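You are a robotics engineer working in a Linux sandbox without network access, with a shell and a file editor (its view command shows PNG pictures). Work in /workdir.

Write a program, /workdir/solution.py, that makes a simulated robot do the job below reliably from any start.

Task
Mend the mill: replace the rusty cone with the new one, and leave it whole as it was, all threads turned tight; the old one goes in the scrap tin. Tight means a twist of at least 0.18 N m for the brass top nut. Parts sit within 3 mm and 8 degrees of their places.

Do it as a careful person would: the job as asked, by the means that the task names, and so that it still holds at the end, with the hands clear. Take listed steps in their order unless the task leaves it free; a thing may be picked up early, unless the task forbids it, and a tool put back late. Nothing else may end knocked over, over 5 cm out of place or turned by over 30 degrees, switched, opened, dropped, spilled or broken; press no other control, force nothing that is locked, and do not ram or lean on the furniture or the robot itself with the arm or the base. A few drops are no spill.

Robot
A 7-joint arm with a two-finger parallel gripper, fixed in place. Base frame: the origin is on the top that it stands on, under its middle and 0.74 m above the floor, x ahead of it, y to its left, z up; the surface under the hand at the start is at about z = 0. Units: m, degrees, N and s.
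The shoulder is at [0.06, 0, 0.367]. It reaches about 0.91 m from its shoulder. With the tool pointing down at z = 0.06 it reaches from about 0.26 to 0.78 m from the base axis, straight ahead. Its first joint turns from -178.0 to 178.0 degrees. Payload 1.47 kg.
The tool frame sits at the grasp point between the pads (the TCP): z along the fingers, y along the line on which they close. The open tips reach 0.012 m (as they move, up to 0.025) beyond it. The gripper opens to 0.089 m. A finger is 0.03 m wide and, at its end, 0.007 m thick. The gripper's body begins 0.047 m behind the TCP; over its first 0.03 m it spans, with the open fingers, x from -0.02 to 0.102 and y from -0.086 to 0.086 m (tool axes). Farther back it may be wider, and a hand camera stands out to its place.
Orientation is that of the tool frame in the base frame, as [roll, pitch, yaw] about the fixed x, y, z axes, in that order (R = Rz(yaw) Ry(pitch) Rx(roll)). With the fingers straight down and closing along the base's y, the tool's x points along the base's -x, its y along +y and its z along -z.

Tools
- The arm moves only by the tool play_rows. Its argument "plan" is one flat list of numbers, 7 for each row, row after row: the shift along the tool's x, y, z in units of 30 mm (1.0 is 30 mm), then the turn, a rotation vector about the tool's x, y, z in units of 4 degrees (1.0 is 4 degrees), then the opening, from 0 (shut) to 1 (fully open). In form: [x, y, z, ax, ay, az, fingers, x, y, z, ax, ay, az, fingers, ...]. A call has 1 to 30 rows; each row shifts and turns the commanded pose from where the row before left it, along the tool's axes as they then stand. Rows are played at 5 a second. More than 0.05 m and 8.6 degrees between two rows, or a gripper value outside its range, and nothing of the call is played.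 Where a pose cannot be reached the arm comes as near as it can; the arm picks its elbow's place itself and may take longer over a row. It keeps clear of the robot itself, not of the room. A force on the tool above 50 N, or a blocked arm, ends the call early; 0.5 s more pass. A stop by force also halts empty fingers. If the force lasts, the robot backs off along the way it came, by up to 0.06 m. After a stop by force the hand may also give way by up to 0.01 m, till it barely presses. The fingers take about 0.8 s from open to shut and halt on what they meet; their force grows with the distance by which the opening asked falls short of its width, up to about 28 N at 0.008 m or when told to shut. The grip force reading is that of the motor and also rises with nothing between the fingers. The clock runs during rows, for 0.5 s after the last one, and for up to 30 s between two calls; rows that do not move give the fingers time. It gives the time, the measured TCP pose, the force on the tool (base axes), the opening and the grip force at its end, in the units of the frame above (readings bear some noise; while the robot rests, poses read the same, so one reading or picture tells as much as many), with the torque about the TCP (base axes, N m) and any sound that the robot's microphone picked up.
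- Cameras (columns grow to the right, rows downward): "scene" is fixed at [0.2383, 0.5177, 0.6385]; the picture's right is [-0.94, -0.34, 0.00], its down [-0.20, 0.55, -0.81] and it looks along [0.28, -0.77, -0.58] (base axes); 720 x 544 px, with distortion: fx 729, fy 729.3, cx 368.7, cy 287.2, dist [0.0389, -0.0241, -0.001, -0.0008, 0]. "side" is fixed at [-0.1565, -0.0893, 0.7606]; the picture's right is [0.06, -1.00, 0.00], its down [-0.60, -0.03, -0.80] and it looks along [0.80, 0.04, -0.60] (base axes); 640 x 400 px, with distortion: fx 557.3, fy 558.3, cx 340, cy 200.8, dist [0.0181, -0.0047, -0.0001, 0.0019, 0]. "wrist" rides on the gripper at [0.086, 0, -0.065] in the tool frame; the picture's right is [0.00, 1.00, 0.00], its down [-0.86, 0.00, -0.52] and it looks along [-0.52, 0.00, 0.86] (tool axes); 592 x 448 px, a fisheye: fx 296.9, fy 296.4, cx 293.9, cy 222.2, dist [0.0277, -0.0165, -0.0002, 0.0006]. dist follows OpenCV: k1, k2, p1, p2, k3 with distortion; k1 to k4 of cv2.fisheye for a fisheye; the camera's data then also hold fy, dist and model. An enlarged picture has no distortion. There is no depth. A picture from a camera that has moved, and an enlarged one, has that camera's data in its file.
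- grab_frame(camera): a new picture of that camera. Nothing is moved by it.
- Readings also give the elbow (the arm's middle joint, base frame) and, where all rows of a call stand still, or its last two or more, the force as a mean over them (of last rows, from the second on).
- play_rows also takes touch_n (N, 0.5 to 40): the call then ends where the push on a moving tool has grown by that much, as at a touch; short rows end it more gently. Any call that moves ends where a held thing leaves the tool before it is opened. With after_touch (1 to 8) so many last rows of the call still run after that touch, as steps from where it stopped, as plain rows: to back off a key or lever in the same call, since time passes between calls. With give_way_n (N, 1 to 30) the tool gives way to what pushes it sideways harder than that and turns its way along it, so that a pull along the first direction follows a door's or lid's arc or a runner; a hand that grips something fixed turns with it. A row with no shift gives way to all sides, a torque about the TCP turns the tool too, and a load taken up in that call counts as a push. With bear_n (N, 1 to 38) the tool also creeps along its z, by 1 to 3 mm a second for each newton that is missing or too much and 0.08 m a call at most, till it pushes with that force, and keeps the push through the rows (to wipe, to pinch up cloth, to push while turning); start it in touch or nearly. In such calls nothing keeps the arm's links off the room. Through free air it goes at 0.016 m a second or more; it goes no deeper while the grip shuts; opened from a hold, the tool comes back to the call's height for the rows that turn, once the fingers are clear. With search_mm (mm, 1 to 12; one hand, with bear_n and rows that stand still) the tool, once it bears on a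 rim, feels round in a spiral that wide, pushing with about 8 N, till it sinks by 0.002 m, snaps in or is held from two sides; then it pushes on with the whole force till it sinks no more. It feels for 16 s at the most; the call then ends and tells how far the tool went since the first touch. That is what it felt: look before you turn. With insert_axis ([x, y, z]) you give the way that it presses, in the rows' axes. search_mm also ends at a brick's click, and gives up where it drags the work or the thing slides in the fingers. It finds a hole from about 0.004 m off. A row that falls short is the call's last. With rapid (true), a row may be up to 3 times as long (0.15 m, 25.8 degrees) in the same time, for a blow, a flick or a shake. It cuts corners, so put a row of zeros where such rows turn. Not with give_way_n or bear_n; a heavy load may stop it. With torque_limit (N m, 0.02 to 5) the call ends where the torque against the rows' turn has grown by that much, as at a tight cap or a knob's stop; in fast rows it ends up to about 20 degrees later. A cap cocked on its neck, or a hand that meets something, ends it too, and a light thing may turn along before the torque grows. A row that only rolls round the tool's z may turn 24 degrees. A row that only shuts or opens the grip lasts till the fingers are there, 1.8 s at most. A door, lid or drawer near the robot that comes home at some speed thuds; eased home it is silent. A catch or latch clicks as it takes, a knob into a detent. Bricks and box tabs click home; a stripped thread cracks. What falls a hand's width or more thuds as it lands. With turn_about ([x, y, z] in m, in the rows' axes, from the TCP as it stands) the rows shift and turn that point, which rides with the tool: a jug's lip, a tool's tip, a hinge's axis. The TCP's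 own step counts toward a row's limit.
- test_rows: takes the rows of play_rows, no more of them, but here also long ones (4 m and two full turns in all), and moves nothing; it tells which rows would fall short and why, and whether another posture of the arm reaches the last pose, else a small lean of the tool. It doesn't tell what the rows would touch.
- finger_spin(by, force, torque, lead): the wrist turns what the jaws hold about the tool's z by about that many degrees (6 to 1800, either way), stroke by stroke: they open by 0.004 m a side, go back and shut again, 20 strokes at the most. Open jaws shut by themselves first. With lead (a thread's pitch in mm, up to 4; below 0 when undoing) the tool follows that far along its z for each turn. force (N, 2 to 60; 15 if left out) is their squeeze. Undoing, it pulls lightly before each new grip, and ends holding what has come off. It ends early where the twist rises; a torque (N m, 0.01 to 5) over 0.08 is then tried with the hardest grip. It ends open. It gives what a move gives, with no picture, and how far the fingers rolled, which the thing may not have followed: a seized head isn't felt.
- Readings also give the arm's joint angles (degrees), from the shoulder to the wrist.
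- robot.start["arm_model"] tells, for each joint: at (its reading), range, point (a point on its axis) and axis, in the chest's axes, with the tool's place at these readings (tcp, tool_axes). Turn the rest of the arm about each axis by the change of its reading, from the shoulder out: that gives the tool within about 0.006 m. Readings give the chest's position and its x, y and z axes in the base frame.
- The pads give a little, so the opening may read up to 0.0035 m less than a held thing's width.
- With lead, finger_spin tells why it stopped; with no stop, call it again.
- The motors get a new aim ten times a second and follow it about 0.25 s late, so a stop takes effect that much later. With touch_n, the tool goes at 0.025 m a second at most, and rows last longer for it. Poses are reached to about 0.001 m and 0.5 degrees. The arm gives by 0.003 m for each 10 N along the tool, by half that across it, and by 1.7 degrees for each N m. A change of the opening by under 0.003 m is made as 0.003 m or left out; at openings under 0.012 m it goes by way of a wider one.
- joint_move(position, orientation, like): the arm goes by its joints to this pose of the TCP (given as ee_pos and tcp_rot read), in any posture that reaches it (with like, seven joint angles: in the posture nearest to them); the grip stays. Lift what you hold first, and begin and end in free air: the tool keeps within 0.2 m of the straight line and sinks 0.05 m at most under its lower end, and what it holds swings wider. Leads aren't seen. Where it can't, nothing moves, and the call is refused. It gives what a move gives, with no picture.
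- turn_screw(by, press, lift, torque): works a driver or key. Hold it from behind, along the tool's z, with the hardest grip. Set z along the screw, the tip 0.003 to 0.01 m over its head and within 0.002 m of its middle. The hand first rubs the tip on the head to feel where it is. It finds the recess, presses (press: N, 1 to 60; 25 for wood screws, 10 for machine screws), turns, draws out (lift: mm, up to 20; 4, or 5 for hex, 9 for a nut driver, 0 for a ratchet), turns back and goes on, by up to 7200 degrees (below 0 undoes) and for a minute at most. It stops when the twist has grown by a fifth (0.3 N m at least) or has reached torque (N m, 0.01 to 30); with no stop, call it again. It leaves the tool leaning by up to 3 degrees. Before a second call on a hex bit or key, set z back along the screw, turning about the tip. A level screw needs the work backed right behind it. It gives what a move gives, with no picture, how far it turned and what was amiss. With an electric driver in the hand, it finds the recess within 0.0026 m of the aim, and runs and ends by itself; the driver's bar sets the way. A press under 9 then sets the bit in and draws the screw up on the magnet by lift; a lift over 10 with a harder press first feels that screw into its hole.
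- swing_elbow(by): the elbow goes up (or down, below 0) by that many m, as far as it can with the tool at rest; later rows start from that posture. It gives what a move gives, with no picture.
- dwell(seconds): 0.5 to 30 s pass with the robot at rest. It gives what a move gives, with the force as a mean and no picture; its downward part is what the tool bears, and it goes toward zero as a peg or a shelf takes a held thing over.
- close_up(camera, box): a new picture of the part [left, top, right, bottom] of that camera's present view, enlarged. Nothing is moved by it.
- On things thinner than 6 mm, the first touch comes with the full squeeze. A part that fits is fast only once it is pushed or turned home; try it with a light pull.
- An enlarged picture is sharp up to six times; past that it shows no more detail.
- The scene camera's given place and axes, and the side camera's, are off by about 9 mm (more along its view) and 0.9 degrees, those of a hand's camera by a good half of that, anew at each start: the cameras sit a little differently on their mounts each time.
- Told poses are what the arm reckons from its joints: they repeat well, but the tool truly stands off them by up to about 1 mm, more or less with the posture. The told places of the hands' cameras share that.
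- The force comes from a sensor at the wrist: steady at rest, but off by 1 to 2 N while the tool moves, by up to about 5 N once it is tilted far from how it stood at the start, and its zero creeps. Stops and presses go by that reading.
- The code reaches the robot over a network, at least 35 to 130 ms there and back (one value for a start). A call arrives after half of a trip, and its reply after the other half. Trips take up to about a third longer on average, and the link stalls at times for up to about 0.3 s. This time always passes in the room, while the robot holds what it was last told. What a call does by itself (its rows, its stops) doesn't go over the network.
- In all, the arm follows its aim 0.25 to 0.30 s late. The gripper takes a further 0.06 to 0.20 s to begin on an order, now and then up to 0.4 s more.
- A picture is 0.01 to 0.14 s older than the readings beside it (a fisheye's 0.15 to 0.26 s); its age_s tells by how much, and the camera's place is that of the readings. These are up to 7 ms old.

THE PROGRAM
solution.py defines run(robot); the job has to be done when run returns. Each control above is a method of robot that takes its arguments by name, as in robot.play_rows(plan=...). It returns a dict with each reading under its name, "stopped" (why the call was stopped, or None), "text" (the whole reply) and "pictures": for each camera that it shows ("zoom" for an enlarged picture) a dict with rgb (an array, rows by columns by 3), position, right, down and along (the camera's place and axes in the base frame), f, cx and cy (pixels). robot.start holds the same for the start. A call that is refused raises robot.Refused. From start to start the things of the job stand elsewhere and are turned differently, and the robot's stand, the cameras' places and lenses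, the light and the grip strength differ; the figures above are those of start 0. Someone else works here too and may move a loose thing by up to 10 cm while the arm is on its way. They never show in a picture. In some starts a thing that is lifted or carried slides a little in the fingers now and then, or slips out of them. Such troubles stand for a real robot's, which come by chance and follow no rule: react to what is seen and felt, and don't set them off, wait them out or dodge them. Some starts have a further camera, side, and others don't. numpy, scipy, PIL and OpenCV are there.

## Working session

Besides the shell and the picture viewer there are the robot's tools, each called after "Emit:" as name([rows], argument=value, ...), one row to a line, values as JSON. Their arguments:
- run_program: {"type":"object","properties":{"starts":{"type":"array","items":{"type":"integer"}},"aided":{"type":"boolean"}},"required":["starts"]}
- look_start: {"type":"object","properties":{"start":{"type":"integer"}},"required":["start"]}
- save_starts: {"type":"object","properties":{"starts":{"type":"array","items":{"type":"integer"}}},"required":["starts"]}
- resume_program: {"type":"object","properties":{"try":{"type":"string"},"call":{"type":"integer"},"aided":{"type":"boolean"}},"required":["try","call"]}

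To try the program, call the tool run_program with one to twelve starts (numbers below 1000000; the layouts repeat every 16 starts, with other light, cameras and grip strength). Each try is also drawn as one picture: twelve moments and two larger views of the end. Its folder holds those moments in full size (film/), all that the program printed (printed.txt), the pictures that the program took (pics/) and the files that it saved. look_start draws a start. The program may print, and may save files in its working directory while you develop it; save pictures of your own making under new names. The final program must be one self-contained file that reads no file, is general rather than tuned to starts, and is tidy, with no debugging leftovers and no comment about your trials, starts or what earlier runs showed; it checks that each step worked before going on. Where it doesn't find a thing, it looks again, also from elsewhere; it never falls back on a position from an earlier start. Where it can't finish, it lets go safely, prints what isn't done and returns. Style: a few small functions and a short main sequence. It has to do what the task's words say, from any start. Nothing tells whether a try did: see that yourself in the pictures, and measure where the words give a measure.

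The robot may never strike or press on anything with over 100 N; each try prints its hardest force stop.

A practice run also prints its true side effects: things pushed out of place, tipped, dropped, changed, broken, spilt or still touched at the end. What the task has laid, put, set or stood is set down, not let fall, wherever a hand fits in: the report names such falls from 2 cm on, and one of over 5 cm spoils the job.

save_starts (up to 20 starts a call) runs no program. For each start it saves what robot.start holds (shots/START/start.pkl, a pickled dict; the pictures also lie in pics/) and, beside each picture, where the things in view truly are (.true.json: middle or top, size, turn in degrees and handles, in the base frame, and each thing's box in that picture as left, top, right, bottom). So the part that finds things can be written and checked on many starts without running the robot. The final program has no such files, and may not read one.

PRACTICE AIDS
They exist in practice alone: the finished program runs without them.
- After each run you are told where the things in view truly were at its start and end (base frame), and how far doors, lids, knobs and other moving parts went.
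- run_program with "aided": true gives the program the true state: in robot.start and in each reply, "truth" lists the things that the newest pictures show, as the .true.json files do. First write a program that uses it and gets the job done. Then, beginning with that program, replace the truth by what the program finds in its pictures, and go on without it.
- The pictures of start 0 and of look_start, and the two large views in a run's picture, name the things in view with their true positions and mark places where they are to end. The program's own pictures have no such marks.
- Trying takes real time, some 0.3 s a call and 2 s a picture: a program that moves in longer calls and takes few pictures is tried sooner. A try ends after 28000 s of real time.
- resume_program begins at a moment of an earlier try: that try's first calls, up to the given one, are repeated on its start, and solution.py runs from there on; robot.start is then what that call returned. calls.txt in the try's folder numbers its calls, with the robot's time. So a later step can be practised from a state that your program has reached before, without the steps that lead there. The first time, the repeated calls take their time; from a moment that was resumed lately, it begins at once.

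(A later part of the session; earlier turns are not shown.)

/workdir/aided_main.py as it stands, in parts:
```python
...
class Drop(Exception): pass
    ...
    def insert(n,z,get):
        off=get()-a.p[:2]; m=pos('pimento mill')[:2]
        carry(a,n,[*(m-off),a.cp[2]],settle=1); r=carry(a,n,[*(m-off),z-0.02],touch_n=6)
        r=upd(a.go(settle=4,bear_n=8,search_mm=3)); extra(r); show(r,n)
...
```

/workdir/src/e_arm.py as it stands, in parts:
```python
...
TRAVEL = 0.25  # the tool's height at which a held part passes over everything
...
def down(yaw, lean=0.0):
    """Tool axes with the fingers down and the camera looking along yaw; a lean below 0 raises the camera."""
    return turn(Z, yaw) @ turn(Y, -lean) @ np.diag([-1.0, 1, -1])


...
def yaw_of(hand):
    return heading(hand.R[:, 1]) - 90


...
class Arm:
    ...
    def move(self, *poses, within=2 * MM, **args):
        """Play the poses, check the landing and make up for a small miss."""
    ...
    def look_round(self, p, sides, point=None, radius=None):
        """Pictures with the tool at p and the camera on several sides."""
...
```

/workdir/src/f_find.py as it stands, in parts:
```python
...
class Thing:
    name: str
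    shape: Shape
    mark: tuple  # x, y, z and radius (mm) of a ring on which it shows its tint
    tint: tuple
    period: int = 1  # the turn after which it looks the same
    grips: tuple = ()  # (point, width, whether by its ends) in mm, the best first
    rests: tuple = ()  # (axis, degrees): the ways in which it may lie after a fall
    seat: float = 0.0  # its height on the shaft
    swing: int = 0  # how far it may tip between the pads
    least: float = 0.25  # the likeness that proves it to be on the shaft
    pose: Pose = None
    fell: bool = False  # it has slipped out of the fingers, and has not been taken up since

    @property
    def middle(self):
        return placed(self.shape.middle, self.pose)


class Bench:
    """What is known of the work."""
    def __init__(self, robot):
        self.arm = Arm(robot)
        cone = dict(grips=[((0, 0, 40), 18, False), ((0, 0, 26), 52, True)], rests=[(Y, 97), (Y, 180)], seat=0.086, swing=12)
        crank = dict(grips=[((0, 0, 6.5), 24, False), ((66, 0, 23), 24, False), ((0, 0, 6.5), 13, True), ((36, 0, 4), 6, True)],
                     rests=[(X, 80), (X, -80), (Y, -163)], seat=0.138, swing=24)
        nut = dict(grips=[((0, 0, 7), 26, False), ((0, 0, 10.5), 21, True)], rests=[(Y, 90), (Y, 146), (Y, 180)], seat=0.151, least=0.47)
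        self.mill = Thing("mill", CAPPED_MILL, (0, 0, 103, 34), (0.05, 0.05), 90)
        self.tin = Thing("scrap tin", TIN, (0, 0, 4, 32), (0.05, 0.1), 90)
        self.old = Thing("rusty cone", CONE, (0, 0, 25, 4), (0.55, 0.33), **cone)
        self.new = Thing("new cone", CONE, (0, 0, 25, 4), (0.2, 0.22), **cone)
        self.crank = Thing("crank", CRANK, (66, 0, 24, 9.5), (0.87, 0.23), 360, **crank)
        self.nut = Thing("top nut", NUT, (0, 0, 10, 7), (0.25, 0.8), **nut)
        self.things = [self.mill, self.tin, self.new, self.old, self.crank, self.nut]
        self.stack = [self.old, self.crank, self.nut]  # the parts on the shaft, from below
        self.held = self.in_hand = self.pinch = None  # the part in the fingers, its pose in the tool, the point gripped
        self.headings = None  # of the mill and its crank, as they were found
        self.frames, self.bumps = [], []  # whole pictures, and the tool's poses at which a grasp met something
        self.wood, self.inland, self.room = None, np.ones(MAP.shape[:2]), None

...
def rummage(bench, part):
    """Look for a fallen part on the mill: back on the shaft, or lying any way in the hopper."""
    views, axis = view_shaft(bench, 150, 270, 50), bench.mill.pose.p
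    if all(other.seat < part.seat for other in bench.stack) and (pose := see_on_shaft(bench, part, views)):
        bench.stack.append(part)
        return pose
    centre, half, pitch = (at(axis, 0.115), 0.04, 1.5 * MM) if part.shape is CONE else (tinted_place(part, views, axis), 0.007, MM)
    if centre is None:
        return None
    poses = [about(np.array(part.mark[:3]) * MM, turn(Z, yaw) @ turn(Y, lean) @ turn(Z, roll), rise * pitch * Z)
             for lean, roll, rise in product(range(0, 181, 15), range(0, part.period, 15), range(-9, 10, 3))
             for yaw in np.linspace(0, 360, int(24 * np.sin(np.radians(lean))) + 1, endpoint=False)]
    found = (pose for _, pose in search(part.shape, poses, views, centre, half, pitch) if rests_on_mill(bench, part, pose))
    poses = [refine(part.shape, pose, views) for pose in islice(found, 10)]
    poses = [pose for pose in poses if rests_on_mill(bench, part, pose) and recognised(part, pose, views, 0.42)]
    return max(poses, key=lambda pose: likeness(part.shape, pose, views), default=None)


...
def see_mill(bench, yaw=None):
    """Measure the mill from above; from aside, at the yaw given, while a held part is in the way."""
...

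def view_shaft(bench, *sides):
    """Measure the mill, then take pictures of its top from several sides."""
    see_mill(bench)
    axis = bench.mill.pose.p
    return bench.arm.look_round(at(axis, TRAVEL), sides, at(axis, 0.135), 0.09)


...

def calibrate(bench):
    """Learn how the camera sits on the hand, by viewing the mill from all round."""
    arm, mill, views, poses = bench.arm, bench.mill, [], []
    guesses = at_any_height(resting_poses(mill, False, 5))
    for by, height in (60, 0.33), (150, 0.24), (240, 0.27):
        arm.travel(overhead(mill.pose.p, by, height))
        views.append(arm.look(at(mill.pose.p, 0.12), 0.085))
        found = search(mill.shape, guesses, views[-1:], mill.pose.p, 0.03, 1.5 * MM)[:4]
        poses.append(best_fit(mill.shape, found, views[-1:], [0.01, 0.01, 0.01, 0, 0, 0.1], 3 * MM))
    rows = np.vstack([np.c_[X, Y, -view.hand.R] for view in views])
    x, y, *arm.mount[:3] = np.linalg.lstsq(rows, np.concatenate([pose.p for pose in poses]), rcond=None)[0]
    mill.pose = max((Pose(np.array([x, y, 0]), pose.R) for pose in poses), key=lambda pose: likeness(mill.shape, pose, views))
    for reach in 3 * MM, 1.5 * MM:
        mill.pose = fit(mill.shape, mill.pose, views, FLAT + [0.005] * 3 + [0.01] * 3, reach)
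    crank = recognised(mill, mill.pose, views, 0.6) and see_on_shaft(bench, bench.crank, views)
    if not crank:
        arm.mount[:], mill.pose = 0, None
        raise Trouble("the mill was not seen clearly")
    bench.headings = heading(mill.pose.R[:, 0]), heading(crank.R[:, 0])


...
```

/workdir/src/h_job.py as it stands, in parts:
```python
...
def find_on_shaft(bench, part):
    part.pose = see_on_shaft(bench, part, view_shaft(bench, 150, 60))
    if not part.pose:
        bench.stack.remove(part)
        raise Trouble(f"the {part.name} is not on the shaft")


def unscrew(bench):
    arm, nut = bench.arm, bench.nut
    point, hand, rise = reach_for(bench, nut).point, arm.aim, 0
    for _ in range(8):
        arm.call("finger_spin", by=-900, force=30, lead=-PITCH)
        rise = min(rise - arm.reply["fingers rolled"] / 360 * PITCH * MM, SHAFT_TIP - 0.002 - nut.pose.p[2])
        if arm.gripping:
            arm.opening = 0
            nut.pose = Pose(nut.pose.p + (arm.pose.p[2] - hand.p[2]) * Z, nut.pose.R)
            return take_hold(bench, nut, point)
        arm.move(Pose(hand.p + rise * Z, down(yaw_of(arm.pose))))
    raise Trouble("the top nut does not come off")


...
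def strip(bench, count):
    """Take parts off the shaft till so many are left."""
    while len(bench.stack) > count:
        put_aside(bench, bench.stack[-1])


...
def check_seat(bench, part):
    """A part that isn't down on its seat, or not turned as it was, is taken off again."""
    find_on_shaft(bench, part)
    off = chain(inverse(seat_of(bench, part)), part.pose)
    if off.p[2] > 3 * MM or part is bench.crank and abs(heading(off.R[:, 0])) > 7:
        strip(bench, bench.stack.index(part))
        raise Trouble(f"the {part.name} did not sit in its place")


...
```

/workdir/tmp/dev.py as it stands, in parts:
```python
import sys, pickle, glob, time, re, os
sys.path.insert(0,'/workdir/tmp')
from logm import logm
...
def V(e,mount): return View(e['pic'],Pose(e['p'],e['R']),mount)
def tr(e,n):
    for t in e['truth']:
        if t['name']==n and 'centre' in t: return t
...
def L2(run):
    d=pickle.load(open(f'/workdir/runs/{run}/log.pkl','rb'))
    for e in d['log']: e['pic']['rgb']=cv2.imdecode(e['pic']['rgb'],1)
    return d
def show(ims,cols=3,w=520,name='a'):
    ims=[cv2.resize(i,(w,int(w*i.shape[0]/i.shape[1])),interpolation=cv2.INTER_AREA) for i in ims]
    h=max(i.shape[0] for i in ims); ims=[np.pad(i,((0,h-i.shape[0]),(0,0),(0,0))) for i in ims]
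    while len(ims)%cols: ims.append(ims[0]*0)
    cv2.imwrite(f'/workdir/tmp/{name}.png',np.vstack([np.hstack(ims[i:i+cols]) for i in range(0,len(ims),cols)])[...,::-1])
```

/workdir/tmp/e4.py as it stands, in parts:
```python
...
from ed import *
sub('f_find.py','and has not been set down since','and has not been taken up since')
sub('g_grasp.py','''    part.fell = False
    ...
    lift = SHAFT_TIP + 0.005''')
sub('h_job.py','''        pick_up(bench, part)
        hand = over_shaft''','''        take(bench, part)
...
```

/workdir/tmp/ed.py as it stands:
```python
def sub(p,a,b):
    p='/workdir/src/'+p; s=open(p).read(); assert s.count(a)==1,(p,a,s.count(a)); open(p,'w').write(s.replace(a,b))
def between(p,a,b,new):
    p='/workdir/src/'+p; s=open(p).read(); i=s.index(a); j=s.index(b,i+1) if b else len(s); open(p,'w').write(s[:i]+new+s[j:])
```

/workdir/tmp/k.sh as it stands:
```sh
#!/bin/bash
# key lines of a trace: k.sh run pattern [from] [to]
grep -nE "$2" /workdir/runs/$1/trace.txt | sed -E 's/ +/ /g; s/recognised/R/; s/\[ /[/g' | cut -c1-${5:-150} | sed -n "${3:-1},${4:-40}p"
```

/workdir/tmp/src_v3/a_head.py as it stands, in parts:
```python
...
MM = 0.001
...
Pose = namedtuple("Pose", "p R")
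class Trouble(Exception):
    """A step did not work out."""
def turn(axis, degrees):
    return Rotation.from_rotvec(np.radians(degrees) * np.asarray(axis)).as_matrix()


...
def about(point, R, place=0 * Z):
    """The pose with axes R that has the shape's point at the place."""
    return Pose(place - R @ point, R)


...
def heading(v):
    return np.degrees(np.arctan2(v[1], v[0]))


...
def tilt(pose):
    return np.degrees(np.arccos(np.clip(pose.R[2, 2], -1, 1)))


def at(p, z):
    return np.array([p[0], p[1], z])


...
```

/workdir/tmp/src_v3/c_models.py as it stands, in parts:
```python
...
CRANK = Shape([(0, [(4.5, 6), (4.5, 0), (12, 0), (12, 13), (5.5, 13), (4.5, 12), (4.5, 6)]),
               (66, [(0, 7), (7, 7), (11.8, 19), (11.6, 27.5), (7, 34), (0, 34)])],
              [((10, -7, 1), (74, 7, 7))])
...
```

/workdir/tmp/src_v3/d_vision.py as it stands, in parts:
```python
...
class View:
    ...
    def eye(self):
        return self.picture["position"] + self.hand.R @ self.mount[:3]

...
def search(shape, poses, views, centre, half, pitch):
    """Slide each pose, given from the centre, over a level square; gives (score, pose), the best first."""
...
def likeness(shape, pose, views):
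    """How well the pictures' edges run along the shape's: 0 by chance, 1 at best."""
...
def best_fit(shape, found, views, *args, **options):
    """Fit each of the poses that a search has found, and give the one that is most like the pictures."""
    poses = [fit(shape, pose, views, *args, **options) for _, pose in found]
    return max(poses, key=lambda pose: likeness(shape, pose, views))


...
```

```bash
cd /workdir && cat > tmp/e6.py <<'E'
import sys; sys.path.insert(0,'/workdir/tmp')
from ed import *
between('f_find.py','def view_shaft(','def calibrate','''def view_shaft(bench):
    """Measure the mill, then take pictures of its top from three sides."""
    see_mill(bench)
    axis = bench.mill.pose.p
    return bench.arm.look_round(at(axis, TRAVEL), (150, 270, 60), at(axis, 0.135), 0.09)


def see_on_shaft(bench, part, views):
    """Measure how high on the shaft the part is, and how a crank is turned and sags; None if it isn't there."""
    free, hub = part is bench.crank, Pose(6.5 * MM * Z, np.eye(3))
    rises = (0,) if part in bench.stack[:-1] else range(0, 13, 2)
    poses = [about(hub.p, turn(Z, yaw) @ turn(Y, sag), hub.p + (part.seat + rise * MM) * Z)
             for rise, yaw, sag in product(rises, range(0, part.period, 5), (0, 7) if free else (0,))]
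    found = search(part.shape, poses, views, bench.mill.pose.p, 0, MM)[:4]
    pose = best_fit(part.shape, found, views, [MM / 10, MM / 10, 3 * MM, *[0.1 * free] * 3], pivot=hub)
    return pose if likeness(part.shape, pose, views) > part.least else None


''')
sub('f_find.py','view_shaft(bench, 150, 270, 50)','view_shaft(bench)')
sub('h_job.py','view_shaft(bench, 150, 60)','view_shaft(bench)')
sub('h_job.py','''    if off.p[2] > 3 * MM or part is bench.crank and abs(heading(off.R[:, 0])) > 7:''','''    if off.p[2] > part.play * MM or part is bench.crank and abs(heading(off.R[:, 0])) > 7:''')
sub('f_find.py','''    least: float = 0.25  # the likeness that proves it to be on the shaft
''','''    play: float = 3.0  # by how many mm it may seem to stand over its seat
    least: float = 0.25  # the likeness that proves it to be on the shaft
''')
sub('f_find.py','seat=0.138, swing=24)','seat=0.138, swing=24, play=7)')
sub('h_job.py','''        arm.move(Pose(hand.p + rise * Z, down(yaw_of(arm.pose))))''','''        arm.move(Pose(at(arm.pose.p, hand.p[2] + rise), down(yaw_of(arm.pose))))''')
E
python3 tmp/e6.py; cat > tmp/t_sh.py <<'E'
exec(open('/workdir/tmp/dev.py').read())
for run in sorted(glob.glob('/workdir/runs/020_*')):
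    run=os.path.basename(run); d=L2(run); lines=open(f'/workdir/runs/{run}/trace.txt').read().splitlines(); pics=[]; nut=False; mill=None
    old=Arm.__init__; Arm.__init__=lambda s,r:None; b=Bench(None); Arm.__init__=old
    for l in lines:
        m=re.match(r'\d+ pic (\d+)',l)
        if m: pics.append(int(m[1]))
        m=re.search(r'recognised mill True.*?\] \[([^]]*)\] y(\S+)',l)
        if m: p=np.array(m[1].split(),float)/1000; b.mill.pose=Pose(at(p,0),turn(Z,float(m[2])))
        if '== tighten' in l: nut=True
        if '== put_aside' in l: nut=False
        if 'see_on_shaft crank' in l and nut:
            b.stack=[b.new,b.crank,b.nut]; vs=[V(d['log'][k],d['mount']) for k in pics[-2:]]
            p=see_on_shaft(b,b.crank,vs); print(run,l.strip()[13:40],'-> ',p and (round(likeness(CRANK,p,vs),2),round(p.p[2]*1000-138,1),round(heading(p.R[:,0]),1),round(tilt(p),1)),tr(d['log'][pics[-1]],'mill crank')['yaw'])
E
python3 tmp/t_sh.py
```

```text
020_start39 crank like 0.49 dz0.3 [ 385 ->  (np.float64(0.49), np.float64(0.2), np.float64(-80.3), np.float64(1.0)) -81.0
020_start40 crank like 0.48 dz0.5 [ 337 ->  (np.float64(0.49), np.float64(0.4), np.float64(-80.8), np.float64(0.6)) -81.0
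020_start41 crank like 0.46 dz-0.4 [ 37 ->  (np.float64(0.46), np.float64(-0.3), np.float64(-105.9), np.float64(1.1)) -107.0
020_start42 crank like 0.38 dz11.8 [ 37 ->  (np.float64(0.35), np.float64(-0.3), np.float64(-73.4), np.float64(3.6)) -73.0
020_start42 crank like 0.47 dz0.8 [ 376 ->  (np.float64(0.47), np.float64(0.4), np.float64(-74.3), np.float64(1.0)) -74.0
020_start46 crank like 0.37 dz11.6 [ 39 ->  (np.float64(0.32), np.float64(-1.1), np.float64(-75.1), np.float64(1.5)) -78.0
020_start46 crank like 0.52 dz-1.7 [ 39 ->  (np.float64(0.52), np.float64(-1.7), np.float64(-75.7), np.float64(1.8)) -77.0
020_start47 crank like 0.56 dz-1.3 [ 34 ->  (np.float64(0.55), np.float64(-1.2), np.float64(-94.3), np.float64(0.9)) -94.0
```

```bash
cd /workdir && python3 - <<'E'
import sys; sys.path.insert(0,'/workdir/tmp')
from ed import *
sub('h_job.py','''        bench.stack.remove(part)
        raise Trouble(f"the {part.name} is not on the shaft")''','''        if part is bench.stack[-1]:
            bench.stack.pop()
        raise Trouble(f"the {part.name} is not seen on the shaft")''')
E
a=$(sed -n '254,260p' runs/020_start46/trace.txt | grep " pic " | awk '{print $3}' | tail -2); b=$(sed -n '302,308p' runs/020_start42/trace.txt | grep " pic " | awk '{print $3}' | tail -2);  c=$(sed -n '183,189p' runs/020_start42/trace.txt | grep " pic " | awk '{print $3}' | tail -2); python3 - $a $b $c <<'E'
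exec(open('/workdir/tmp/dev.py').read())
k=list(map(int,sys.argv[1:])); A=L2('020_start46'); B=L2('020_start42')
show([A['log'][i]['pic']['rgb'] for i in k[:2]]+[B['log'][i]['pic']['rgb'] for i in k[2:]],3,440)
E
```

```text
(no output)
```

View /workdir/tmp/a.png

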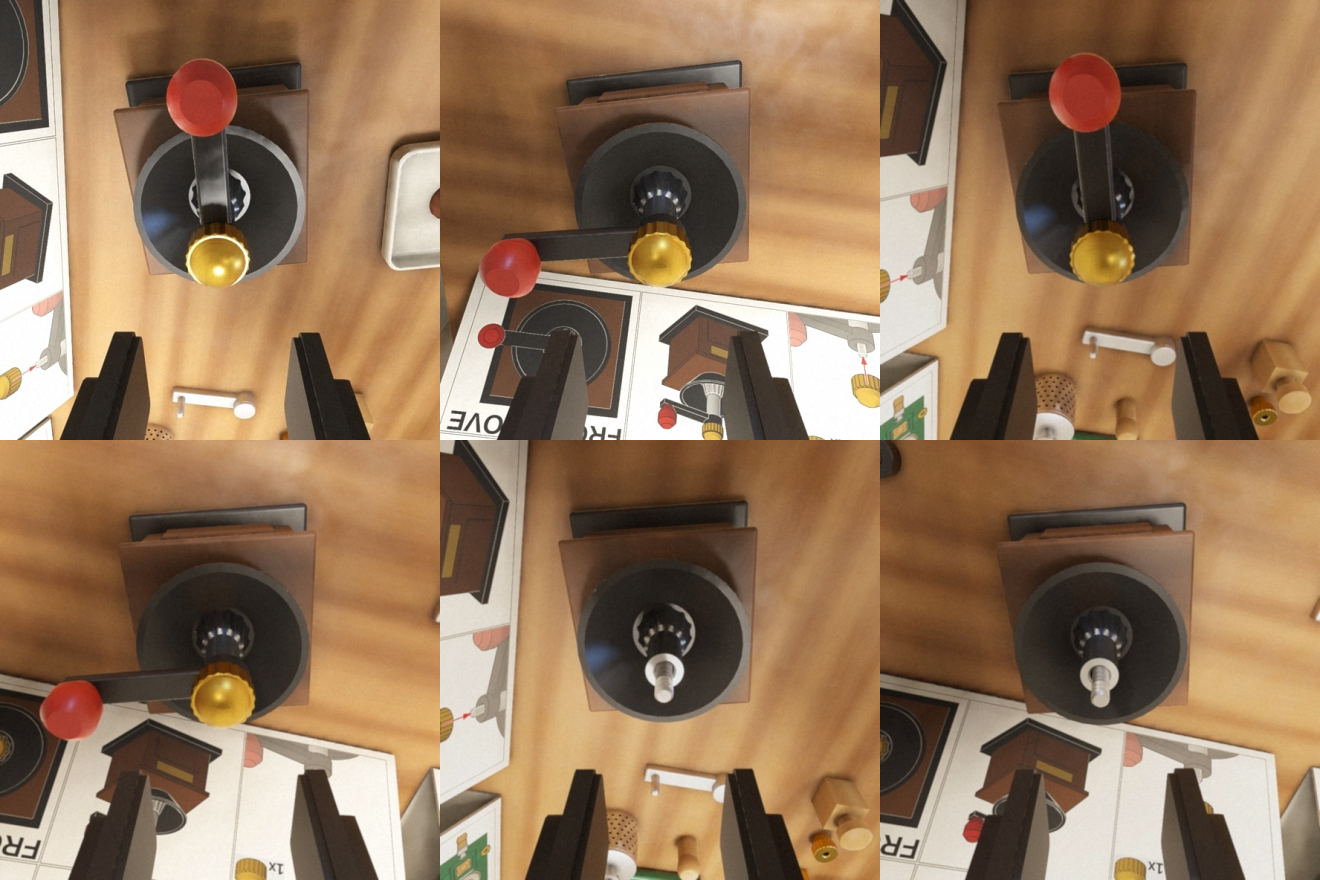

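```bash
cd /workdir && python3 - <<'E'
import sys; sys.path.insert(0,'/workdir/tmp')
from ed import *
sub('f_find.py','least: float = 0.25','least: float = 0.22')
E
cat > tmp/p1.py <<'E'

SEED, MAXD, PD, ROWS, ATTEMPTS = 5, 2, {"top nut": .4, "crank": .4, "rusty cone": .4, "new cone": .6}, [3, 5, 7, 9, 11, 13, 16, 20], 8
E
python3 build.py tmp/foot.py tmp/drop.py tmp/p1.py
```

```text
1307 lines
```

Emit:
run_program(starts=[48,49,50,52,53,54], aided=true)

```text
start 48: the program ran to its end; ended at 2033 s after 557 calls; force stops 2, the hardest at 88 N; side effects: none; picture: runs/021_start48/film.png
truly, at the start (base frame, m): pimento mill middle [0.551, -0.009, 0.081], turned -97.0 degrees; new cone middle [0.508, -0.23, 0.026], turned -17.0 degrees; mill crank middle [0.547, -0.041, 0.155], turned -97.0 degrees; brass top nut middle [0.551, -0.009, 0.161], turned -97.0 degrees; rusty cone middle [0.551, -0.009, 0.112], turned -97.0 degrees; scrap tin top [0.401, -0.155, 0.004], turned -44.0 degrees; wooden pusher middle [0.33, -0.026, 0.035], turned -45.0 degrees; thumb nut middle [0.317, 0.054, 0.012], turned -45.0 degrees; crank grip middle [0.346, 0.134, 0.023], turned -45.0 degrees; grater drum middle [0.409, 0.185, 0.046], turned -45.0 degrees; thumb nut middle [0.273, 0.01, 0.012], turned -45.0 degrees; grater crank middle [0.423, 0.083, 0.016], turned 45.0 degrees; lock pin middle [0.25, 0.073, 0.009], turned -45.0 degrees; scrap tin middle [0.401, -0.155, 0.011], turned -44.0 degrees; green grater base middle [0.265, 0.258, 0.023], turned -45.0 degrees
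truly, at the end (base frame, m): pimento mill middle [0.607, -0.177, 0.081], turned -151.0 degrees; new cone middle [0.608, -0.176, 0.112], turned -17.0 degrees; mill crank middle [0.623, -0.205, 0.155], turned -61.0 degrees; brass top nut middle [0.607, -0.177, 0.161], turned 94.0 degrees; rusty cone middle [0.359, -0.189, 0.016], turned -43.0 degrees; scrap tin top [0.36, -0.189, 0.004], turned -40.0 degrees; scrap tin middle [0.36, -0.189, 0.011], turned -40.0 degrees; wooden pusher middle [0.33, -0.026, 0.035], turned -45.0 degrees; thumb nut middle [0.273, 0.01, 0.012], turned -45.0 degrees; thumb nut middle [0.317, 0.054, 0.012], turned -45.0 degrees; lock pin middle [0.25, 0.073, 0.009], turned -45.0 degrees; grater crank middle [0.423, 0.083, 0.016], turned 45.0 degrees; crank grip middle [0.346, 0.134, 0.023], turned -45.0 degrees; grater drum middle [0.409, 0.185, 0.046], turned -45.0 degrees
Trouble: the part slipped out of the fingers
Trouble: the part slipped out of the fingers
Trouble: the top nut did not go on the shaft
Trouble: the arm was stopped: stopped in row 5: the force on the tool passed its limit at 57 N (the readings are from after the stop); the commanded pose is now the measured one
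Trouble: the arm was stopped: stopped in row 5: the force on the tool passed its limit at 88 N (the readings are from after the stop); the commanded pose is now the measured one
Trouble: the crank did not sit in its place
Trouble: the part slipped out of the fingers

start 49: the program ran to its end; ended at 971 s after 287 calls; force stops 0; side effects: none; picture: runs/021_start49/film.png
truly, at the start (base frame, m): pimento mill middle [0.301, -0.66, 0.081], turned -132.0 degrees; new cone middle [0.255, -0.43, 0.026], turned 149.0 degrees; mill crank middle [0.28, -0.685, 0.155], turned -132.0 degrees; brass top nut middle [0.301, -0.66, 0.161], turned -132.0 degrees; rusty cone middle [0.301, -0.66, 0.112], turned -132.0 degrees; scrap tin top [0.132, -0.532, 0.004], turned -95.0 degrees
truly, at the end (base frame, m): pimento mill middle [0.302, -0.659, 0.081], turned -132.0 degrees; new cone middle [0.303, -0.659, 0.112], turned 72.0 degrees; mill crank middle [0.281, -0.684, 0.155], turned -132.0 degrees; brass top nut middle [0.302, -0.659, 0.161], turned 66.0 degrees; rusty cone middle [0.129, -0.532, 0.03], turned 104.0 degrees; scrap tin top [0.126, -0.532, 0.004], turned -92.0 degrees; scrap tin middle [0.126, -0.532, 0.011], turned -92.0 degrees; wooden pusher middle [0.165, -0.352, 0.035], turned -90.0 degrees; thumb nut middle [0.15, -0.286, 0.012], turned -90.0 degrees; thumb nut middle [0.212, -0.286, 0.012], turned -90.0 degrees; grater crank middle [0.308, -0.34, 0.016], turned 0.0 degrees; lock pin middle [0.178, -0.225, 0.009], turned -90.0 degrees; crank grip middle [0.29, -0.25, 0.023], turned -90.0 degrees; grater drum middle [0.37, -0.258, 0.046], turned -90.0 degrees; pimento mill leaflet middle [0.549, -0.529, 0.133],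 turned -88.0 degrees
Trouble: the part slipped out of the fingers

start 50: the program ran to its end; ended at 1208 s after 399 calls; force stops 0; side effects: none; picture: runs/021_start50/film.png
truly, at the start (base frame, m): pimento mill middle [0.341, -0.596, 0.081], turned -136.0 degrees; new cone middle [0.289, -0.347, 0.026], turned 111.0 degrees; mill crank middle [0.317, -0.619, 0.155], turned -136.0 degrees; brass top nut middle [0.341, -0.596, 0.161], turned -136.0 degrees; rusty cone middle [0.341, -0.596, 0.112], turned -136.0 degrees; scrap tin top [0.1, -0.584, 0.004], turned -17.0 degrees; scrap tin middle [0.1, -0.584, 0.011], turned -17.0 degrees; wooden pusher middle [0.165, -0.302, 0.035], turned -90.0 degrees; thumb nut middle [0.15, -0.236, 0.012], turned -90.0 degrees; thumb nut middle [0.212, -0.236, 0.012], turned -90.0 degrees; grater crank middle [0.308, -0.29, 0.016], turned 0.0 degrees; lock pin middle [0.178, -0.175, 0.009], turned -90.0 degrees; crank grip middle [0.29, -0.2, 0.023], turned -90.0 degrees
truly, at the end (base frame, m): pimento mill middle [0.341, -0.596, 0.081], turned -136.0 degrees; new cone middle [0.342, -0.596, 0.112], turned 36.0 degrees; mill crank middle [0.318, -0.619, 0.155], turned -136.0 degrees; brass top nut middle [0.341, -0.596, 0.161], turned 24.0 degrees; rusty cone middle [0.099, -0.586, 0.03], turned 95.0 degrees; scrap tin top [0.1, -0.584, 0.004], turned -17.0 degrees; scrap tin middle [0.1, -0.584, 0.011], turned -17.0 degrees; wooden pusher middle [0.165, -0.302, 0.035], turned -90.0 degrees; thumb nut middle [0.15, -0.236, 0.012], turned -90.0 degrees; grater crank middle [0.308, -0.29, 0.016], turned 0.0 degrees; thumb nut middle [0.212, -0.236, 0.012], turned -90.0 degrees
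Trouble: the part slipped out of the fingers
Trouble: the part slipped out of the fingers
Trouble: the part slipped out of the fingers
Trouble: the part slipped out of the fingers

start 52: the program ran to its end; ended at 1274 s after 403 calls; force stops 0; side effects: none; picture: runs/021_start52/film.png
truly, at the start (base frame, m): pimento mill middle [0.39, -0.564, 0.081], turned -89.0 degrees; new cone middle [0.211, -0.423, 0.026], turned -178.0 degrees; mill crank middle [0.39, -0.597, 0.155], turned -89.0 degrees; brass top nut middle [0.39, -0.564, 0.161], turned -89.0 degrees; rusty cone middle [0.39, -0.564, 0.112], turned -89.0 degrees; scrap tin top [0.331, -0.371, 0.004], turned 127.0 degrees; wooden pusher middle [0.215, -0.252, 0.035], turned -90.0 degrees; scrap tin middle [0.331, -0.371, 0.011], turned 127.0 degrees
truly, at the end (base frame, m): pimento mill middle [0.385, -0.551, 0.081], turned -89.0 degrees; new cone middle [0.385, -0.551, 0.112], turned -161.0 degrees; mill crank middle [0.386, -0.584, 0.155], turned -88.0 degrees; brass top nut middle [0.385, -0.551, 0.161], turned 81.0 degrees; rusty cone middle [0.331, -0.37, 0.03], turned -13.0 degrees; scrap tin top [0.331, -0.37, 0.004], turned 128.0 degrees; scrap tin middle [0.331, -0.37, 0.011], turned 128.0 degrees; grater crank middle [0.358, -0.24, 0.016], turned 0.0 degrees; wooden pusher middle [0.215, -0.252, 0.035], turned -90.0 degrees; thumb nut middle [0.262, -0.186, 0.012], turned -90.0 degrees; grater drum middle [0.42, -0.158, 0.046], turned -90.0 degrees; crank grip middle [0.34, -0.15, 0.023], turned -90.0 degrees; thumb nut middle [0.2, -0.186, 0.012], turned -90.0 degrees; pimento mill leaflet middle [0.612, -0.441, 0.133], turned -94.0 degrees; lock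 pin middle [0.228, -0.125, 0.009], turned -90.0 degrees; green grater base middle [0.37, -0.005, 0.023], turned -90.0 degrees
Trouble: the part slipped out of the fingers
Trouble: the part slipped out of the fingers
Trouble: the top nut did not go on the shaft
Trouble: the top nut is not seen on the shaft

start 53: the program ran to its end; ended at 1164 s after 357 calls; force stops 0; side effects: none; picture: runs/021_start53/film.png
truly, at the start (base frame, m): pimento mill middle [0.633, -0.072, 0.081], turned -27.0 degrees; new cone middle [0.494, -0.333, 0.026], turned 47.0 degrees; mill crank middle [0.663, -0.087, 0.155], turned -27.0 degrees; brass top nut middle [0.633, -0.072, 0.161], turned -27.0 degrees; rusty cone middle [0.633, -0.072, 0.112], turned -27.0 degrees; scrap tin top [0.44, -0.164, 0.004], turned 68.0 degrees; scrap tin middle [0.44, -0.164, 0.011], turned 68.0 degrees; wooden pusher middle [0.33, -0.026, 0.035], turned -45.0 degrees; thumb nut middle [0.317, 0.054, 0.012], turned -45.0 degrees; thumb nut middle [0.273, 0.01, 0.012], turned -45.0 degrees; grater crank middle [0.423, 0.084, 0.016], turned 45.0 degrees
truly, at the end (base frame, m): pimento mill middle [0.633, -0.072, 0.081], turned -27.0 degrees; new cone middle [0.633, -0.071, 0.112], turned 167.0 degrees; mill crank middle [0.662, -0.085, 0.155], turned -25.0 degrees; brass top nut middle [0.633, -0.072, 0.161], turned -32.0 degrees; rusty cone middle [0.441, -0.164, 0.03], turned -122.0 degrees; scrap tin top [0.44, -0.164, 0.004], turned 68.0 degrees; scrap tin middle [0.44, -0.164, 0.011], turned 68.0 degrees; wooden pusher middle [0.33, -0.026, 0.035], turned -45.0 degrees; thumb nut middle [0.273, 0.01, 0.012], turned -45.0 degrees; thumb nut middle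 [0.317, 0.054, 0.012], turned -45.0 degrees; grater crank middle [0.422, 0.082, 0.016], turned 44.0 degrees; lock pin middle [0.25, 0.073, 0.009], turned -45.0 degrees; grater drum middle [0.409, 0.185, 0.046], turned -45.0 degrees
Trouble: the part slipped out of the fingers
Trouble: the part slipped out of the fingers
Trouble: the fingers met something on their way to the crank
Trouble: the fingers met something on their way to the crank

start 54: the program ran to its end; ended at 1103 s after 346 calls; force stops 0; side effects: mill cone worn was dropped, not set down; picture: runs/021_start54/film.png
truly, at the start (base frame, m): pimento mill middle [0.342, -0.511, 0.081], turned -88.0 degrees; new cone middle [0.195, -0.497, 0.026], turned 119.0 degrees; mill crank middle [0.343, -0.544, 0.155], turned -88.0 degrees; brass top nut middle [0.342, -0.511, 0.161], turned -88.0 degrees; rusty cone middle [0.342, -0.511, 0.112], turned -88.0 degrees; scrap tin top [0.125, -0.597, 0.004], turned 99.0 degrees; scrap tin middle [0.125, -0.597, 0.011], turned 99.0 degrees
truly, at the end (base frame, m): pimento mill middle [0.342, -0.511, 0.081], turned -88.0 degrees; new cone middle [0.342, -0.512, 0.112], turned -132.0 degrees; mill crank middle [0.343, -0.544, 0.155], turned -89.0 degrees; brass top nut middle [0.342, -0.511, 0.161], turned 154.0 degrees; rusty cone middle [0.121, -0.598, 0.03], turned 73.0 degrees; scrap tin top [0.125, -0.597, 0.004], turned 99.0 degrees; scrap tin middle [0.125, -0.597, 0.011], turned 99.0 degrees; wooden pusher middle [0.165, -0.302, 0.035], turned -90.0 degrees; thumb nut middle [0.15, -0.236, 0.012], turned -90.0 degrees; grater crank middle [0.308, -0.29, 0.016], turned 0.0 degrees; thumb nut middle [0.212, -0.236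, 0.012], turned -90.0 degrees
Trouble: the part slipped out of the fingers
Trouble: the part slipped out of the fingers
Trouble: the new cone did not go on the shaft
Trouble: the part slipped out of the fingers
```

```bash
cd /workdir; tmp/k.sh 021_start48 '== (put|scrap|tight|fetch|surv|rumm|back)|!!|see_held|see_on_shaft|bear_n|plan_grasp top' 1 75 170
```

```text
4:== survey mill cpu0 mb107
23: see_on_shaft crank like 0.46 dz0.4 [546.9 -41.2 154.7] y-96.0 t1.3 err [-0.1 -0.2 -0.3] y-97 t0
25:== survey scrap tin cpu9 mb264
37:== survey new cone cpu11 mb264
44:== put_aside top nut cpu13 mb273
55: see_on_shaft top nut like 0.73 dz0.3 [549.9 -8.2 161.9] y-0.0 t0.0 err [-1.1 0.8 0.9] y-97 t0
56: plan_grasp top nut t0 y-180 l-0 pt[0. 0. 7.] w26 at[0. 0. 20.]
70:!! EMULATED DROP
71:!! TROUBLE the part slipped out of the fingers
72:== back_off cpu14 mb273
76:== survey top nut cpu14 mb273
77:== rummage top nut cpu14 mb273
88: see_on_shaft top nut like 0.22 dzNone None 
102:== put_aside crank cpu29 mb284
113: see_on_shaft crank like 0.72 dz2.0 [546.7 -41.9 152.6] y-96.2 t7.5 err [-0.3 1.1 0.6] y-96 t7
122: see_held crank True like 0.78 [-1.6 -0. 25.8] lean 10.2 err [-0.4 0.4 1.2] y-109 t11
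131:== scrap rusty cone cpu38 mb292
142: see_on_shaft rusty cone like 0.62 dz0.7 [550. -7.9 112.7] y-0.0 t0.0 err [-1. 0.1 0.7] y-96 t0
150:!! EMULATED DROP
151:!! TROUBLE the part slipped out of the fingers
152:== back_off cpu38 mb293
156:== survey rusty cone cpu38 mb293
157:== rummage rusty cone cpu38 mb293
168: see_on_shaft rusty cone like -0.02 dzNone None 
184:== scrap rusty cone cpu60 mb311
188:== survey scrap tin cpu61 mb311
227: see_held rusty cone True like 0.74 [-38.6 -0.4 12.6] lean 92.4 err [2.1 2.2 3. ] y-44 t95
233:== survey rusty cone cpu64 mb311
256:== put_on new cone cpu73 mb311
257:== fetch new cone cpu73 mb311
277: see_held new cone True like 0.73 [0.7 0. 52.5] lean 0.2 err [-1.7 1. 0.1] y33 t0
293: see_on_shaft new cone like 0.42 dz0.8 [550.1 -8. 112.8] y-0.0 t0.0 err [-1.9 1. 0.8] y39 t0
294:== put_on crank cpu75 mb311
295:== fetch crank cpu75 mb311
316: see_held crank True like 0.69 [-0.4 -0. 25.6] lean -0.3 err [0.1 1.4 0.9] y-94 t0
331: see_on_shaft crank like 0.70 dz1.6 [546.8 -41.9 152.2] y-95.9 t7.5 err [-1.2 1.1 0.2] y-96 t7
332:== put_on top nut cpu85 mb311
333:== fetch top nut cpu85 mb311
334: plan_grasp top nut t0 y-210 l-0 pt[0. 0. 7.] w26 at[0. 0. 20.]
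338: plan_grasp top nut t0 y-202 l-0 pt[0. 0. 7.] w26 at[0. 0. 20.]
342: plan_grasp top nut t0 y-209 l-0 pt[0. 0. 7.] w26 at[0. 0. 20.]
346: plan_grasp top nut t0 y-209 l-0 pt[0. 0. 7.] w26 at[0. 0. 20.]
350: plan_grasp top nut t0 y-111 l-0 pt[0. 0. 7.] w26 at[0. 0. 20.]
362: see_held top nut True like 0.63 [0.1 -0. 24.9] lean -0.0 err [0.7 -0.8 2.7] y-40 t0
366:264 871s play_r bear_n=8 search_mm=3 [551.2 -8.5 184.7] y-214 l1 F [-2.1 -1.6 8.2] w25.7 j [-8 16 8 122 -2 43 35] 
368: see_held top nut True like 0.65 [0. 0. 24.1] lean -0.0 err [1. -0.4 2.2] y-33 t0
370:267 882s play_r bear_n=8 search_mm=3 [550.8 -8.5 184.4] y-214 l1 F [4. 0.6 -1.7] w25.7 j [-8 16 7 122 -2 42 34] stopped in row 5: it sank and bears again, or is held 
372: see_held top nut True like 0.66 [0. 0. 23.4] lean -0.0 err [0.7 -0.4 2.6] y-33 t0
374:270 892s play_r bear_n=8 search_mm=3 [550.5 -8.4 184.1] y-214 l0 F [3.4 1.6 -2.1] w25.7 j [-8 16 7 123 -2 42 35] stopped in row 5: it sank and bears again, or is held
376: see_held top nut True like 0.69 [0. 0. 23.2] lean -0.0 err [0.5 -0.4 2.5] y-34 t0
377:!! TROUBLE the top nut did not go on the shaft
378:== back_off cpu86 mb311
384: see_held top nut True like 0.66 [0.1 -0. 25.2] lean -0.0 err [-0.4 -0.6 2.1] y-86 t1
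387:!! TROUBLE the arm was stopped: stopped in row 5: the force on the tool passed its limit at 57 N (the readings are from after the stop); the commanded pose is now the
388:== back_off cpu86 mb311
394: see_held top nut True like 0.41 [0. 0. 29.9] lean -0.0 err [0.2 -1.2 -8.5] y-87 t0
397:!! TROUBLE the arm was stopped: stopped in row 5: the force on the tool passed its limit at 88 N (the readings are from after the stop); the commanded pose is now the
402:== back_off cpu86 mb311
406:== survey top nut cpu86 mb311
439:== rummage top nut cpu104 mb311
443:== survey mill cpu105 mb311
467: see_on_shaft top nut like 0.78 dz6.9 [606.4 -175.7 168.5] y0.0 t0.0 err [-1.6 1.3 -0.5] y-86 t0
469:== put_on new cone cpu110 mb322
470:== put_on crank cpu110 mb322
471:== put_on top nut cpu110 mb322
472:== tighten cpu110 mb322
483: see_on_shaft top nut like 0.79 dz6.7 [606.5 -175.8 168.3] y0.0 t0.0 err [-1.5 1.2 -0.7] y-86 t0
484: plan_grasp top nut t0 y-195 l-0 pt[0. 0. 7.] w26 at[0. 0. 20.]
503: see_on_shaft top nut like 0.75 dz-0.3 [606.6 -176. 161.3] y0.0 t0.0 err [-1.4 1. 0.3] y-94 t0
514: see_on_shaft crank like 0.37 dz-0.4 [579.2 -194.3 154.3] y-145.7 t0.7 err [-1.8 0.7 -0.7] y-147 t0
515:== put_aside top nut cpu113 mb332
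526: see_on_shaft top nut like 0.76 dz-0.0 [606.5 -176.1 161.6] y0.0 t0.0 err [-1.5 0.9 0.6] y-94 t0
527: plan_grasp top nut t0 y-195 l-0 pt[0. 0. 7.] w26 at[0. 0. 20.]
541: see_held top nut True like 0.61 [0.9 0. 29.1] lean 0.2 err [-0.6 -0.4 2.1] y141 t0
550:== put_aside crank cpu114 mb332
```

```bash
cd /workdir && sed -n '350,402p' runs/021_start48/trace.txt | grep -v " pic " | sed -E 's/ +/ /g; s/j \[[^]]*\]//' | cut -c1-230; echo; grep -n -B22 -A22 "did not go on the shaft" runs/021_start52/trace.txt | grep -v " pic " | sed -E 's/ +/ /g; s/j \[[^]]*\]//' | cut -c1-200
```

```text
 plan_grasp top nut t0 y-111 l-0 pt[0. 0. 7.] w26 at[ 0. 0. 20.]
251 833s play_r [ 621.1 -140.2 249.5] y-111 l-0 F [-0.2 -0.6 0.3] w42.2  
252 835s play_r [ 621.5 -140.3 77. ] y-111 l-0 F [ 0.1 -0.6 0.4] w42.2  
253 838s play_r touch_n=6 [ 621.2 -140.9 27. ] y-111 l-0 F [-0.2 -0.7 0.3] w42.2  
254 839s play_r [ 621.1 -140.8 27.1] y-111 l-0 F [-0.3 -0.6 0.4] w26.7  
255 841s play_r touch_n=15 [ 621.9 -140.2 56.8] y-111 l-0 F [ 0. -0.5 -0.2] w26.7  
256 847s play_r [514. -68.1 250.1] y-211 l-0 F [ 0.2 -0.7 -0.2] w26.7  
 recognised mill True like 0.67 tint [1 4] [550.4 -7.9 80.5] y83.6 t0.0 err [-0.6 1.1 -0.5] y-96 t0
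258 849s play_r [550.1 -7.2 250. ] y-211 l-0 F [-0.3 -0.7 -0.1] w26.7  
259 851s play_r [549.6 -6.8 213. ] y-211 l-0 F [-0.1 -0.6 -0.2] w26.7  
 see_held top nut True like 0.63 [ 0.1 -0. 24.9] lean -0.0 err [ 0.7 -0.8 2.7] y-40 t0
261 852s play_r [550.4 -6.9 191.1] y-211 l-0 F [-0.5 -0.9 -0.3] w26.7  
262 853s play_r [550. -8.1 191. ] y-211 l0 F [-0.5 -0.6 -0.3] w26.7  
263 854s play_r touch_n=6 [550.9 -8.4 185.7] y-211 l0 F [ 0. -0.9 0.9] w26.1  stopped in row 1: the force on the tool changed by as much as was asked; the commanded pose now lies on the row's line, as far along as the tool got
264 871s play_r bear_n=8 search_mm=3 [551.2 -8.5 184.7] y-214 l1 F [-2.1 -1.6 8.2] w25.7  
 see_held top nut True like 0.65 [ 0. 0. 24.1] lean -0.0 err [ 1. -0.4 2.2] y-33 t0
266 873s play_r touch_n=6 [551.2 -8.6 184.7] y-214 l1 F [ 0.5 -0.4 1. ] w25.7  stopped in row 1: the force on the tool changed by as much as was asked; the commanded pose now lies on the row's line, as far along as the tool got
267 882s play_r bear_n=8 search_mm=3 [550.8 -8.5 184.4] y-214 l1 F [ 4. 0.6 -1.7] w25.7  stopped in row 5: it sank and bears again, or is held from two sides
 see_held top nut True like 0.66 [ 0. 0. 23.4] lean -0.0 err [ 0.7 -0.4 2.6] y-33 t0
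269 883s play_r touch_n=6 [550.8 -8.5 184.4] y-214 l1 F [0.9 1.4 0.5] w25.7  stopped in row 1: the force on the tool changed by as much as was asked; the commanded pose now lies on the row's line, as far along as the tool got
270 892s play_r bear_n=8 search_mm=3 [550.5 -8.4 184.1] y-214 l0 F [ 3.4 1.6 -2.1] w25.7  stopped in row 5: it sank and bears again, or is held from two sides
 see_held top nut True like 0.69 [ 0. 0. 23.2] lean -0.0 err [ 0.5 -0.4 2.5] y-34 t0
!! TROUBLE the top nut did not go on the shaft
== back_off cpu86 mb311
272 895s dwell seconds=2 [550.4 -8.5 184.2] y-214 l0 F [ 3.4 1.7 -1.8] w25.7  
273 896s play_r [547.4 -9.1 248. ] y-214 l0 F [ -0.2 -0.7 -17. ] w25.7  
== set_down cpu86 mb311
274 900s play_r [ 602.6 -181.6 249.7] y-266 l0 F [ 0. -0.6 -16.6] w25.7  
 see_held top nut True like 0.66 [ 0.1 -0. 25.2] lean -0.0 err [-0.4 -0.6 2.1] y-86 t1
276 903s play_r [ 604.1 -179.4 249.7] y-266 l0 F [ 0.1 -0.8 -16.7] w25.7  
277 904s play_r [ 608.5 -183.3 181.1] y-267 l0 F [ -2.2 -0.5 -13. ] w25.7  stopped in row 5: the force on the tool passed its limit at 57 N (the readings are from after the stop)
!! TROUBLE the arm was stopped: stopped in row 5: the force on the tool passed its limit at 57 N (the readings are from after the stop); the commanded pose is now the measured one
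== back_off cpu86 mb311
278 907s dwell seconds=2 [ 608.6 -183.4 180.7] y-267 l-0 F [ -1.7 -0.5 -14. ] w25.7  
279 908s play_r [ 606.8 -183.9 247.3] y-267 l-0 F [ -0.1 -0.8 -16.7] w25.7  
== set_down cpu86 mb311
280 910s play_r [ 603.1 -180.1 247.8] y-267 l-0 F [ -0.2 -1. -16.9] w25.7  
 see_held top nut True like 0.41 [ 0. 0. 29.9] lean -0.0 err [ 0.2 -1.2 -8.5] y-87 t0
282 913s play_r [ 603.9 -179.9 249.7] y-267 l-0 F [ -0.2 -0.6 -16.9] w25.7  
283 914s play_r [ 606.5 -183.8 169.5] y-267 l-0 F [-6.8 1.6 -4.1] w25.1  stopped in row 5: the force on the tool passed its limit at 88 N (the readings are from after the stop)
!! TROUBLE the arm was stopped: stopped in row 5: the force on the tool passed its limit at 88 N (the readings are from after the stop); the commanded pose is now the measured one
284 915s play_r touch_n=3 [ 607.6 -183.2 169.3] y-267 l-0 F [ 0. -0.5 -13.2] w25.1  stopped in row 1: the force on the tool changed by as much as was asked; the commanded pose now lies on the row's line, as far along as the tool g
285 918s play_r [ 606.5 -184. 167.3] y-267 l-0 F [ 0.1 -0.6 0.6] w40.3  
286 919s play_r [ 605.9 -183.9 216.9] y-267 l-0 F [-0.2 -0.7 0.1] w40.3  
287 920s play_r [ 607.6 -183.2 219.2] y-267 l-0 F [-0.4 -0.6 0.1] w40.3  
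== back_off cpu86 mb311

374- recognised top nut True like 0.67 tint [41 79] [ 75.8 -436.3 10.6] y-4.0 t0.0 err [ 1.8 1.7 -1.4] y3 t126
375- plan_grasp top nut t0 y-259 l-0 pt[0. 0. 7.] w26 at[ 0. 0. 20.]
376-249 793s play_r [ 75.6 -436. 249. ] y-259 l-0 F [ 0.6 -0.2 -0.5] w42.4  
378- recognised top nut True like 0.71 tint [41 79] [ 75.5 -436.3 10.6] y-12.0 t0.0 err [ 1.5 1.7 -1.4] y3 t126
379- plan_grasp top nut t0 y-267 l-0 pt[0. 0. 7.] w26 at[ 0. 0. 20.]
380-251 795s play_r [ 76.1 -436. 75.5] y-267 l-0 F [ 0.8 -0.3 -0.2] w42.4  
382- recognised top nut True like 0.65 tint [38 82] [ 74.7 -436.5 10.6] y-8.0 t0.0 err [ 0.7 1.5 -1.4] y3 t126
383- plan_grasp top nut t0 y-263 l-0 pt[0. 0. 7.] w26 at[ 0. 0. 20.]
384-253 796s play_r [ 75.8 -436.7 76.5] y-263 l-0 F [ 0.5 -0.2 -0.5] w42.4  
385-254 799s play_r touch_n=6 [ 75.6 -436.8 26.1] y-263 l-0 F [ 0.8 -0.3 -0.7] w42.4  
386-255 800s play_r [ 75.4 -436.5 26. ] y-263 l-0 F [ 0.5 -0.3 -0.4] w28.4  
387-256 802s play_r touch_n=15 [ 75.1 -436.5 56.4] y-263 l-0 F [ 0.9 -0.2 -1. ] w28.4  
388-257 807s play_r [ 315.1 -556.2 250.1] y-265 l-1 F [ 0.7 0. -0.9] w28.4  
390- recognised mill True like 0.72 tint [9 7] [ 385.6 -551.4 80.5] y0.9 t0.0 err [-0.4 -0.4 -0.5] y-89 t0
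391-259 809s play_r [ 385.7 -551.2 249.9] y-265 l-1 F [ 0.6 -0.3 -0.8] w28.4  
392-260 810s play_r [ 385.8 -551.4 211.9] y-265 l-1 F [ 0.8 -0.4 -0.6] w28.0  
394- see_held top nut False like 0.22 [-0.2 0. 26. ] lean 0.2 err [ 2.8 1.6 -3.5] y-1 t129
395:!! TROUBLE the top nut did not go on the shaft
396-== back_off cpu103 mb327
397-262 813s dwell seconds=2 [ 385.7 -551.6 211.9] y-265 l-1 F [ 0.9 -0.1 -1. ] w28.0  
398-263 814s play_r [ 385.7 -551.4 250.1] y-265 l-1 F [ 0.8 -0.2 -1.3] w28.0  
399-== set_down cpu103 mb327
400-264 818s play_r [ 124.4 -499.3 249.1] y-186 l-0 F [ 0.9 0. -1.3] w27.6  
402- see_held top nut True like 0.35 [-0.2 -0. 24.2] lean 0.2 err [ 0.2 2.7 -2.5] y75 t128
403-266 820s play_r [ 124.5 -499.4 249.1] y-186 l-0 F [ 1. 0. -1.3] w27.6  
404-267 822s play_r [ 124.6 -500.7 53.8] y-186 l-0 F [ 0.7 -0.5 -1. ] w27.6  
405-268 825s play_r touch_n=3 [ 124.6 -501.3 25.2] y-186 l-0 F [0.5 0.9 2.2] w27.6  stopped in row 2: the force on the tool changed by as much as was asked; the commanded pose now lies on the row's li
406-269 826s play_r [ 124.6 -501.2 25.1] y-186 l-0 F [ 0.6 -0.3 -0.3] w43.6  
407-270 827s play_r [ 124.2 -500. 74.8] y-186 l-0 F [ 0.7 0. -0.4] w43.6  
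408-271 829s play_r [ 124.4 -500.9 249.7] y-186 l-0 F [ 0.6 0.1 -0.8] w43.6  
410- recognised top nut True like 0.49 tint [51 85] [ 125.4 -503.5 10.6] y64.9 t0.0 err [-0.6 3.5 -0.4] y83 t146
411-273 831s play_r [ 124.5 -501. 250.2] y-186 l-0 F [ 0.7 0. -0.5] w88.8  
412-== gather cpu104 mb327
413-== put_on new cone cpu104 mb327
414-== put_on crank cpu104 mb327
415-== put_on top nut cpu104 mb327
416-== fetch top nut cpu104 mb327
417- plan_grasp top nut t0 y-250 l-0 pt[0. 0. 7.] w26 at[ 0. 0. 20.]
```

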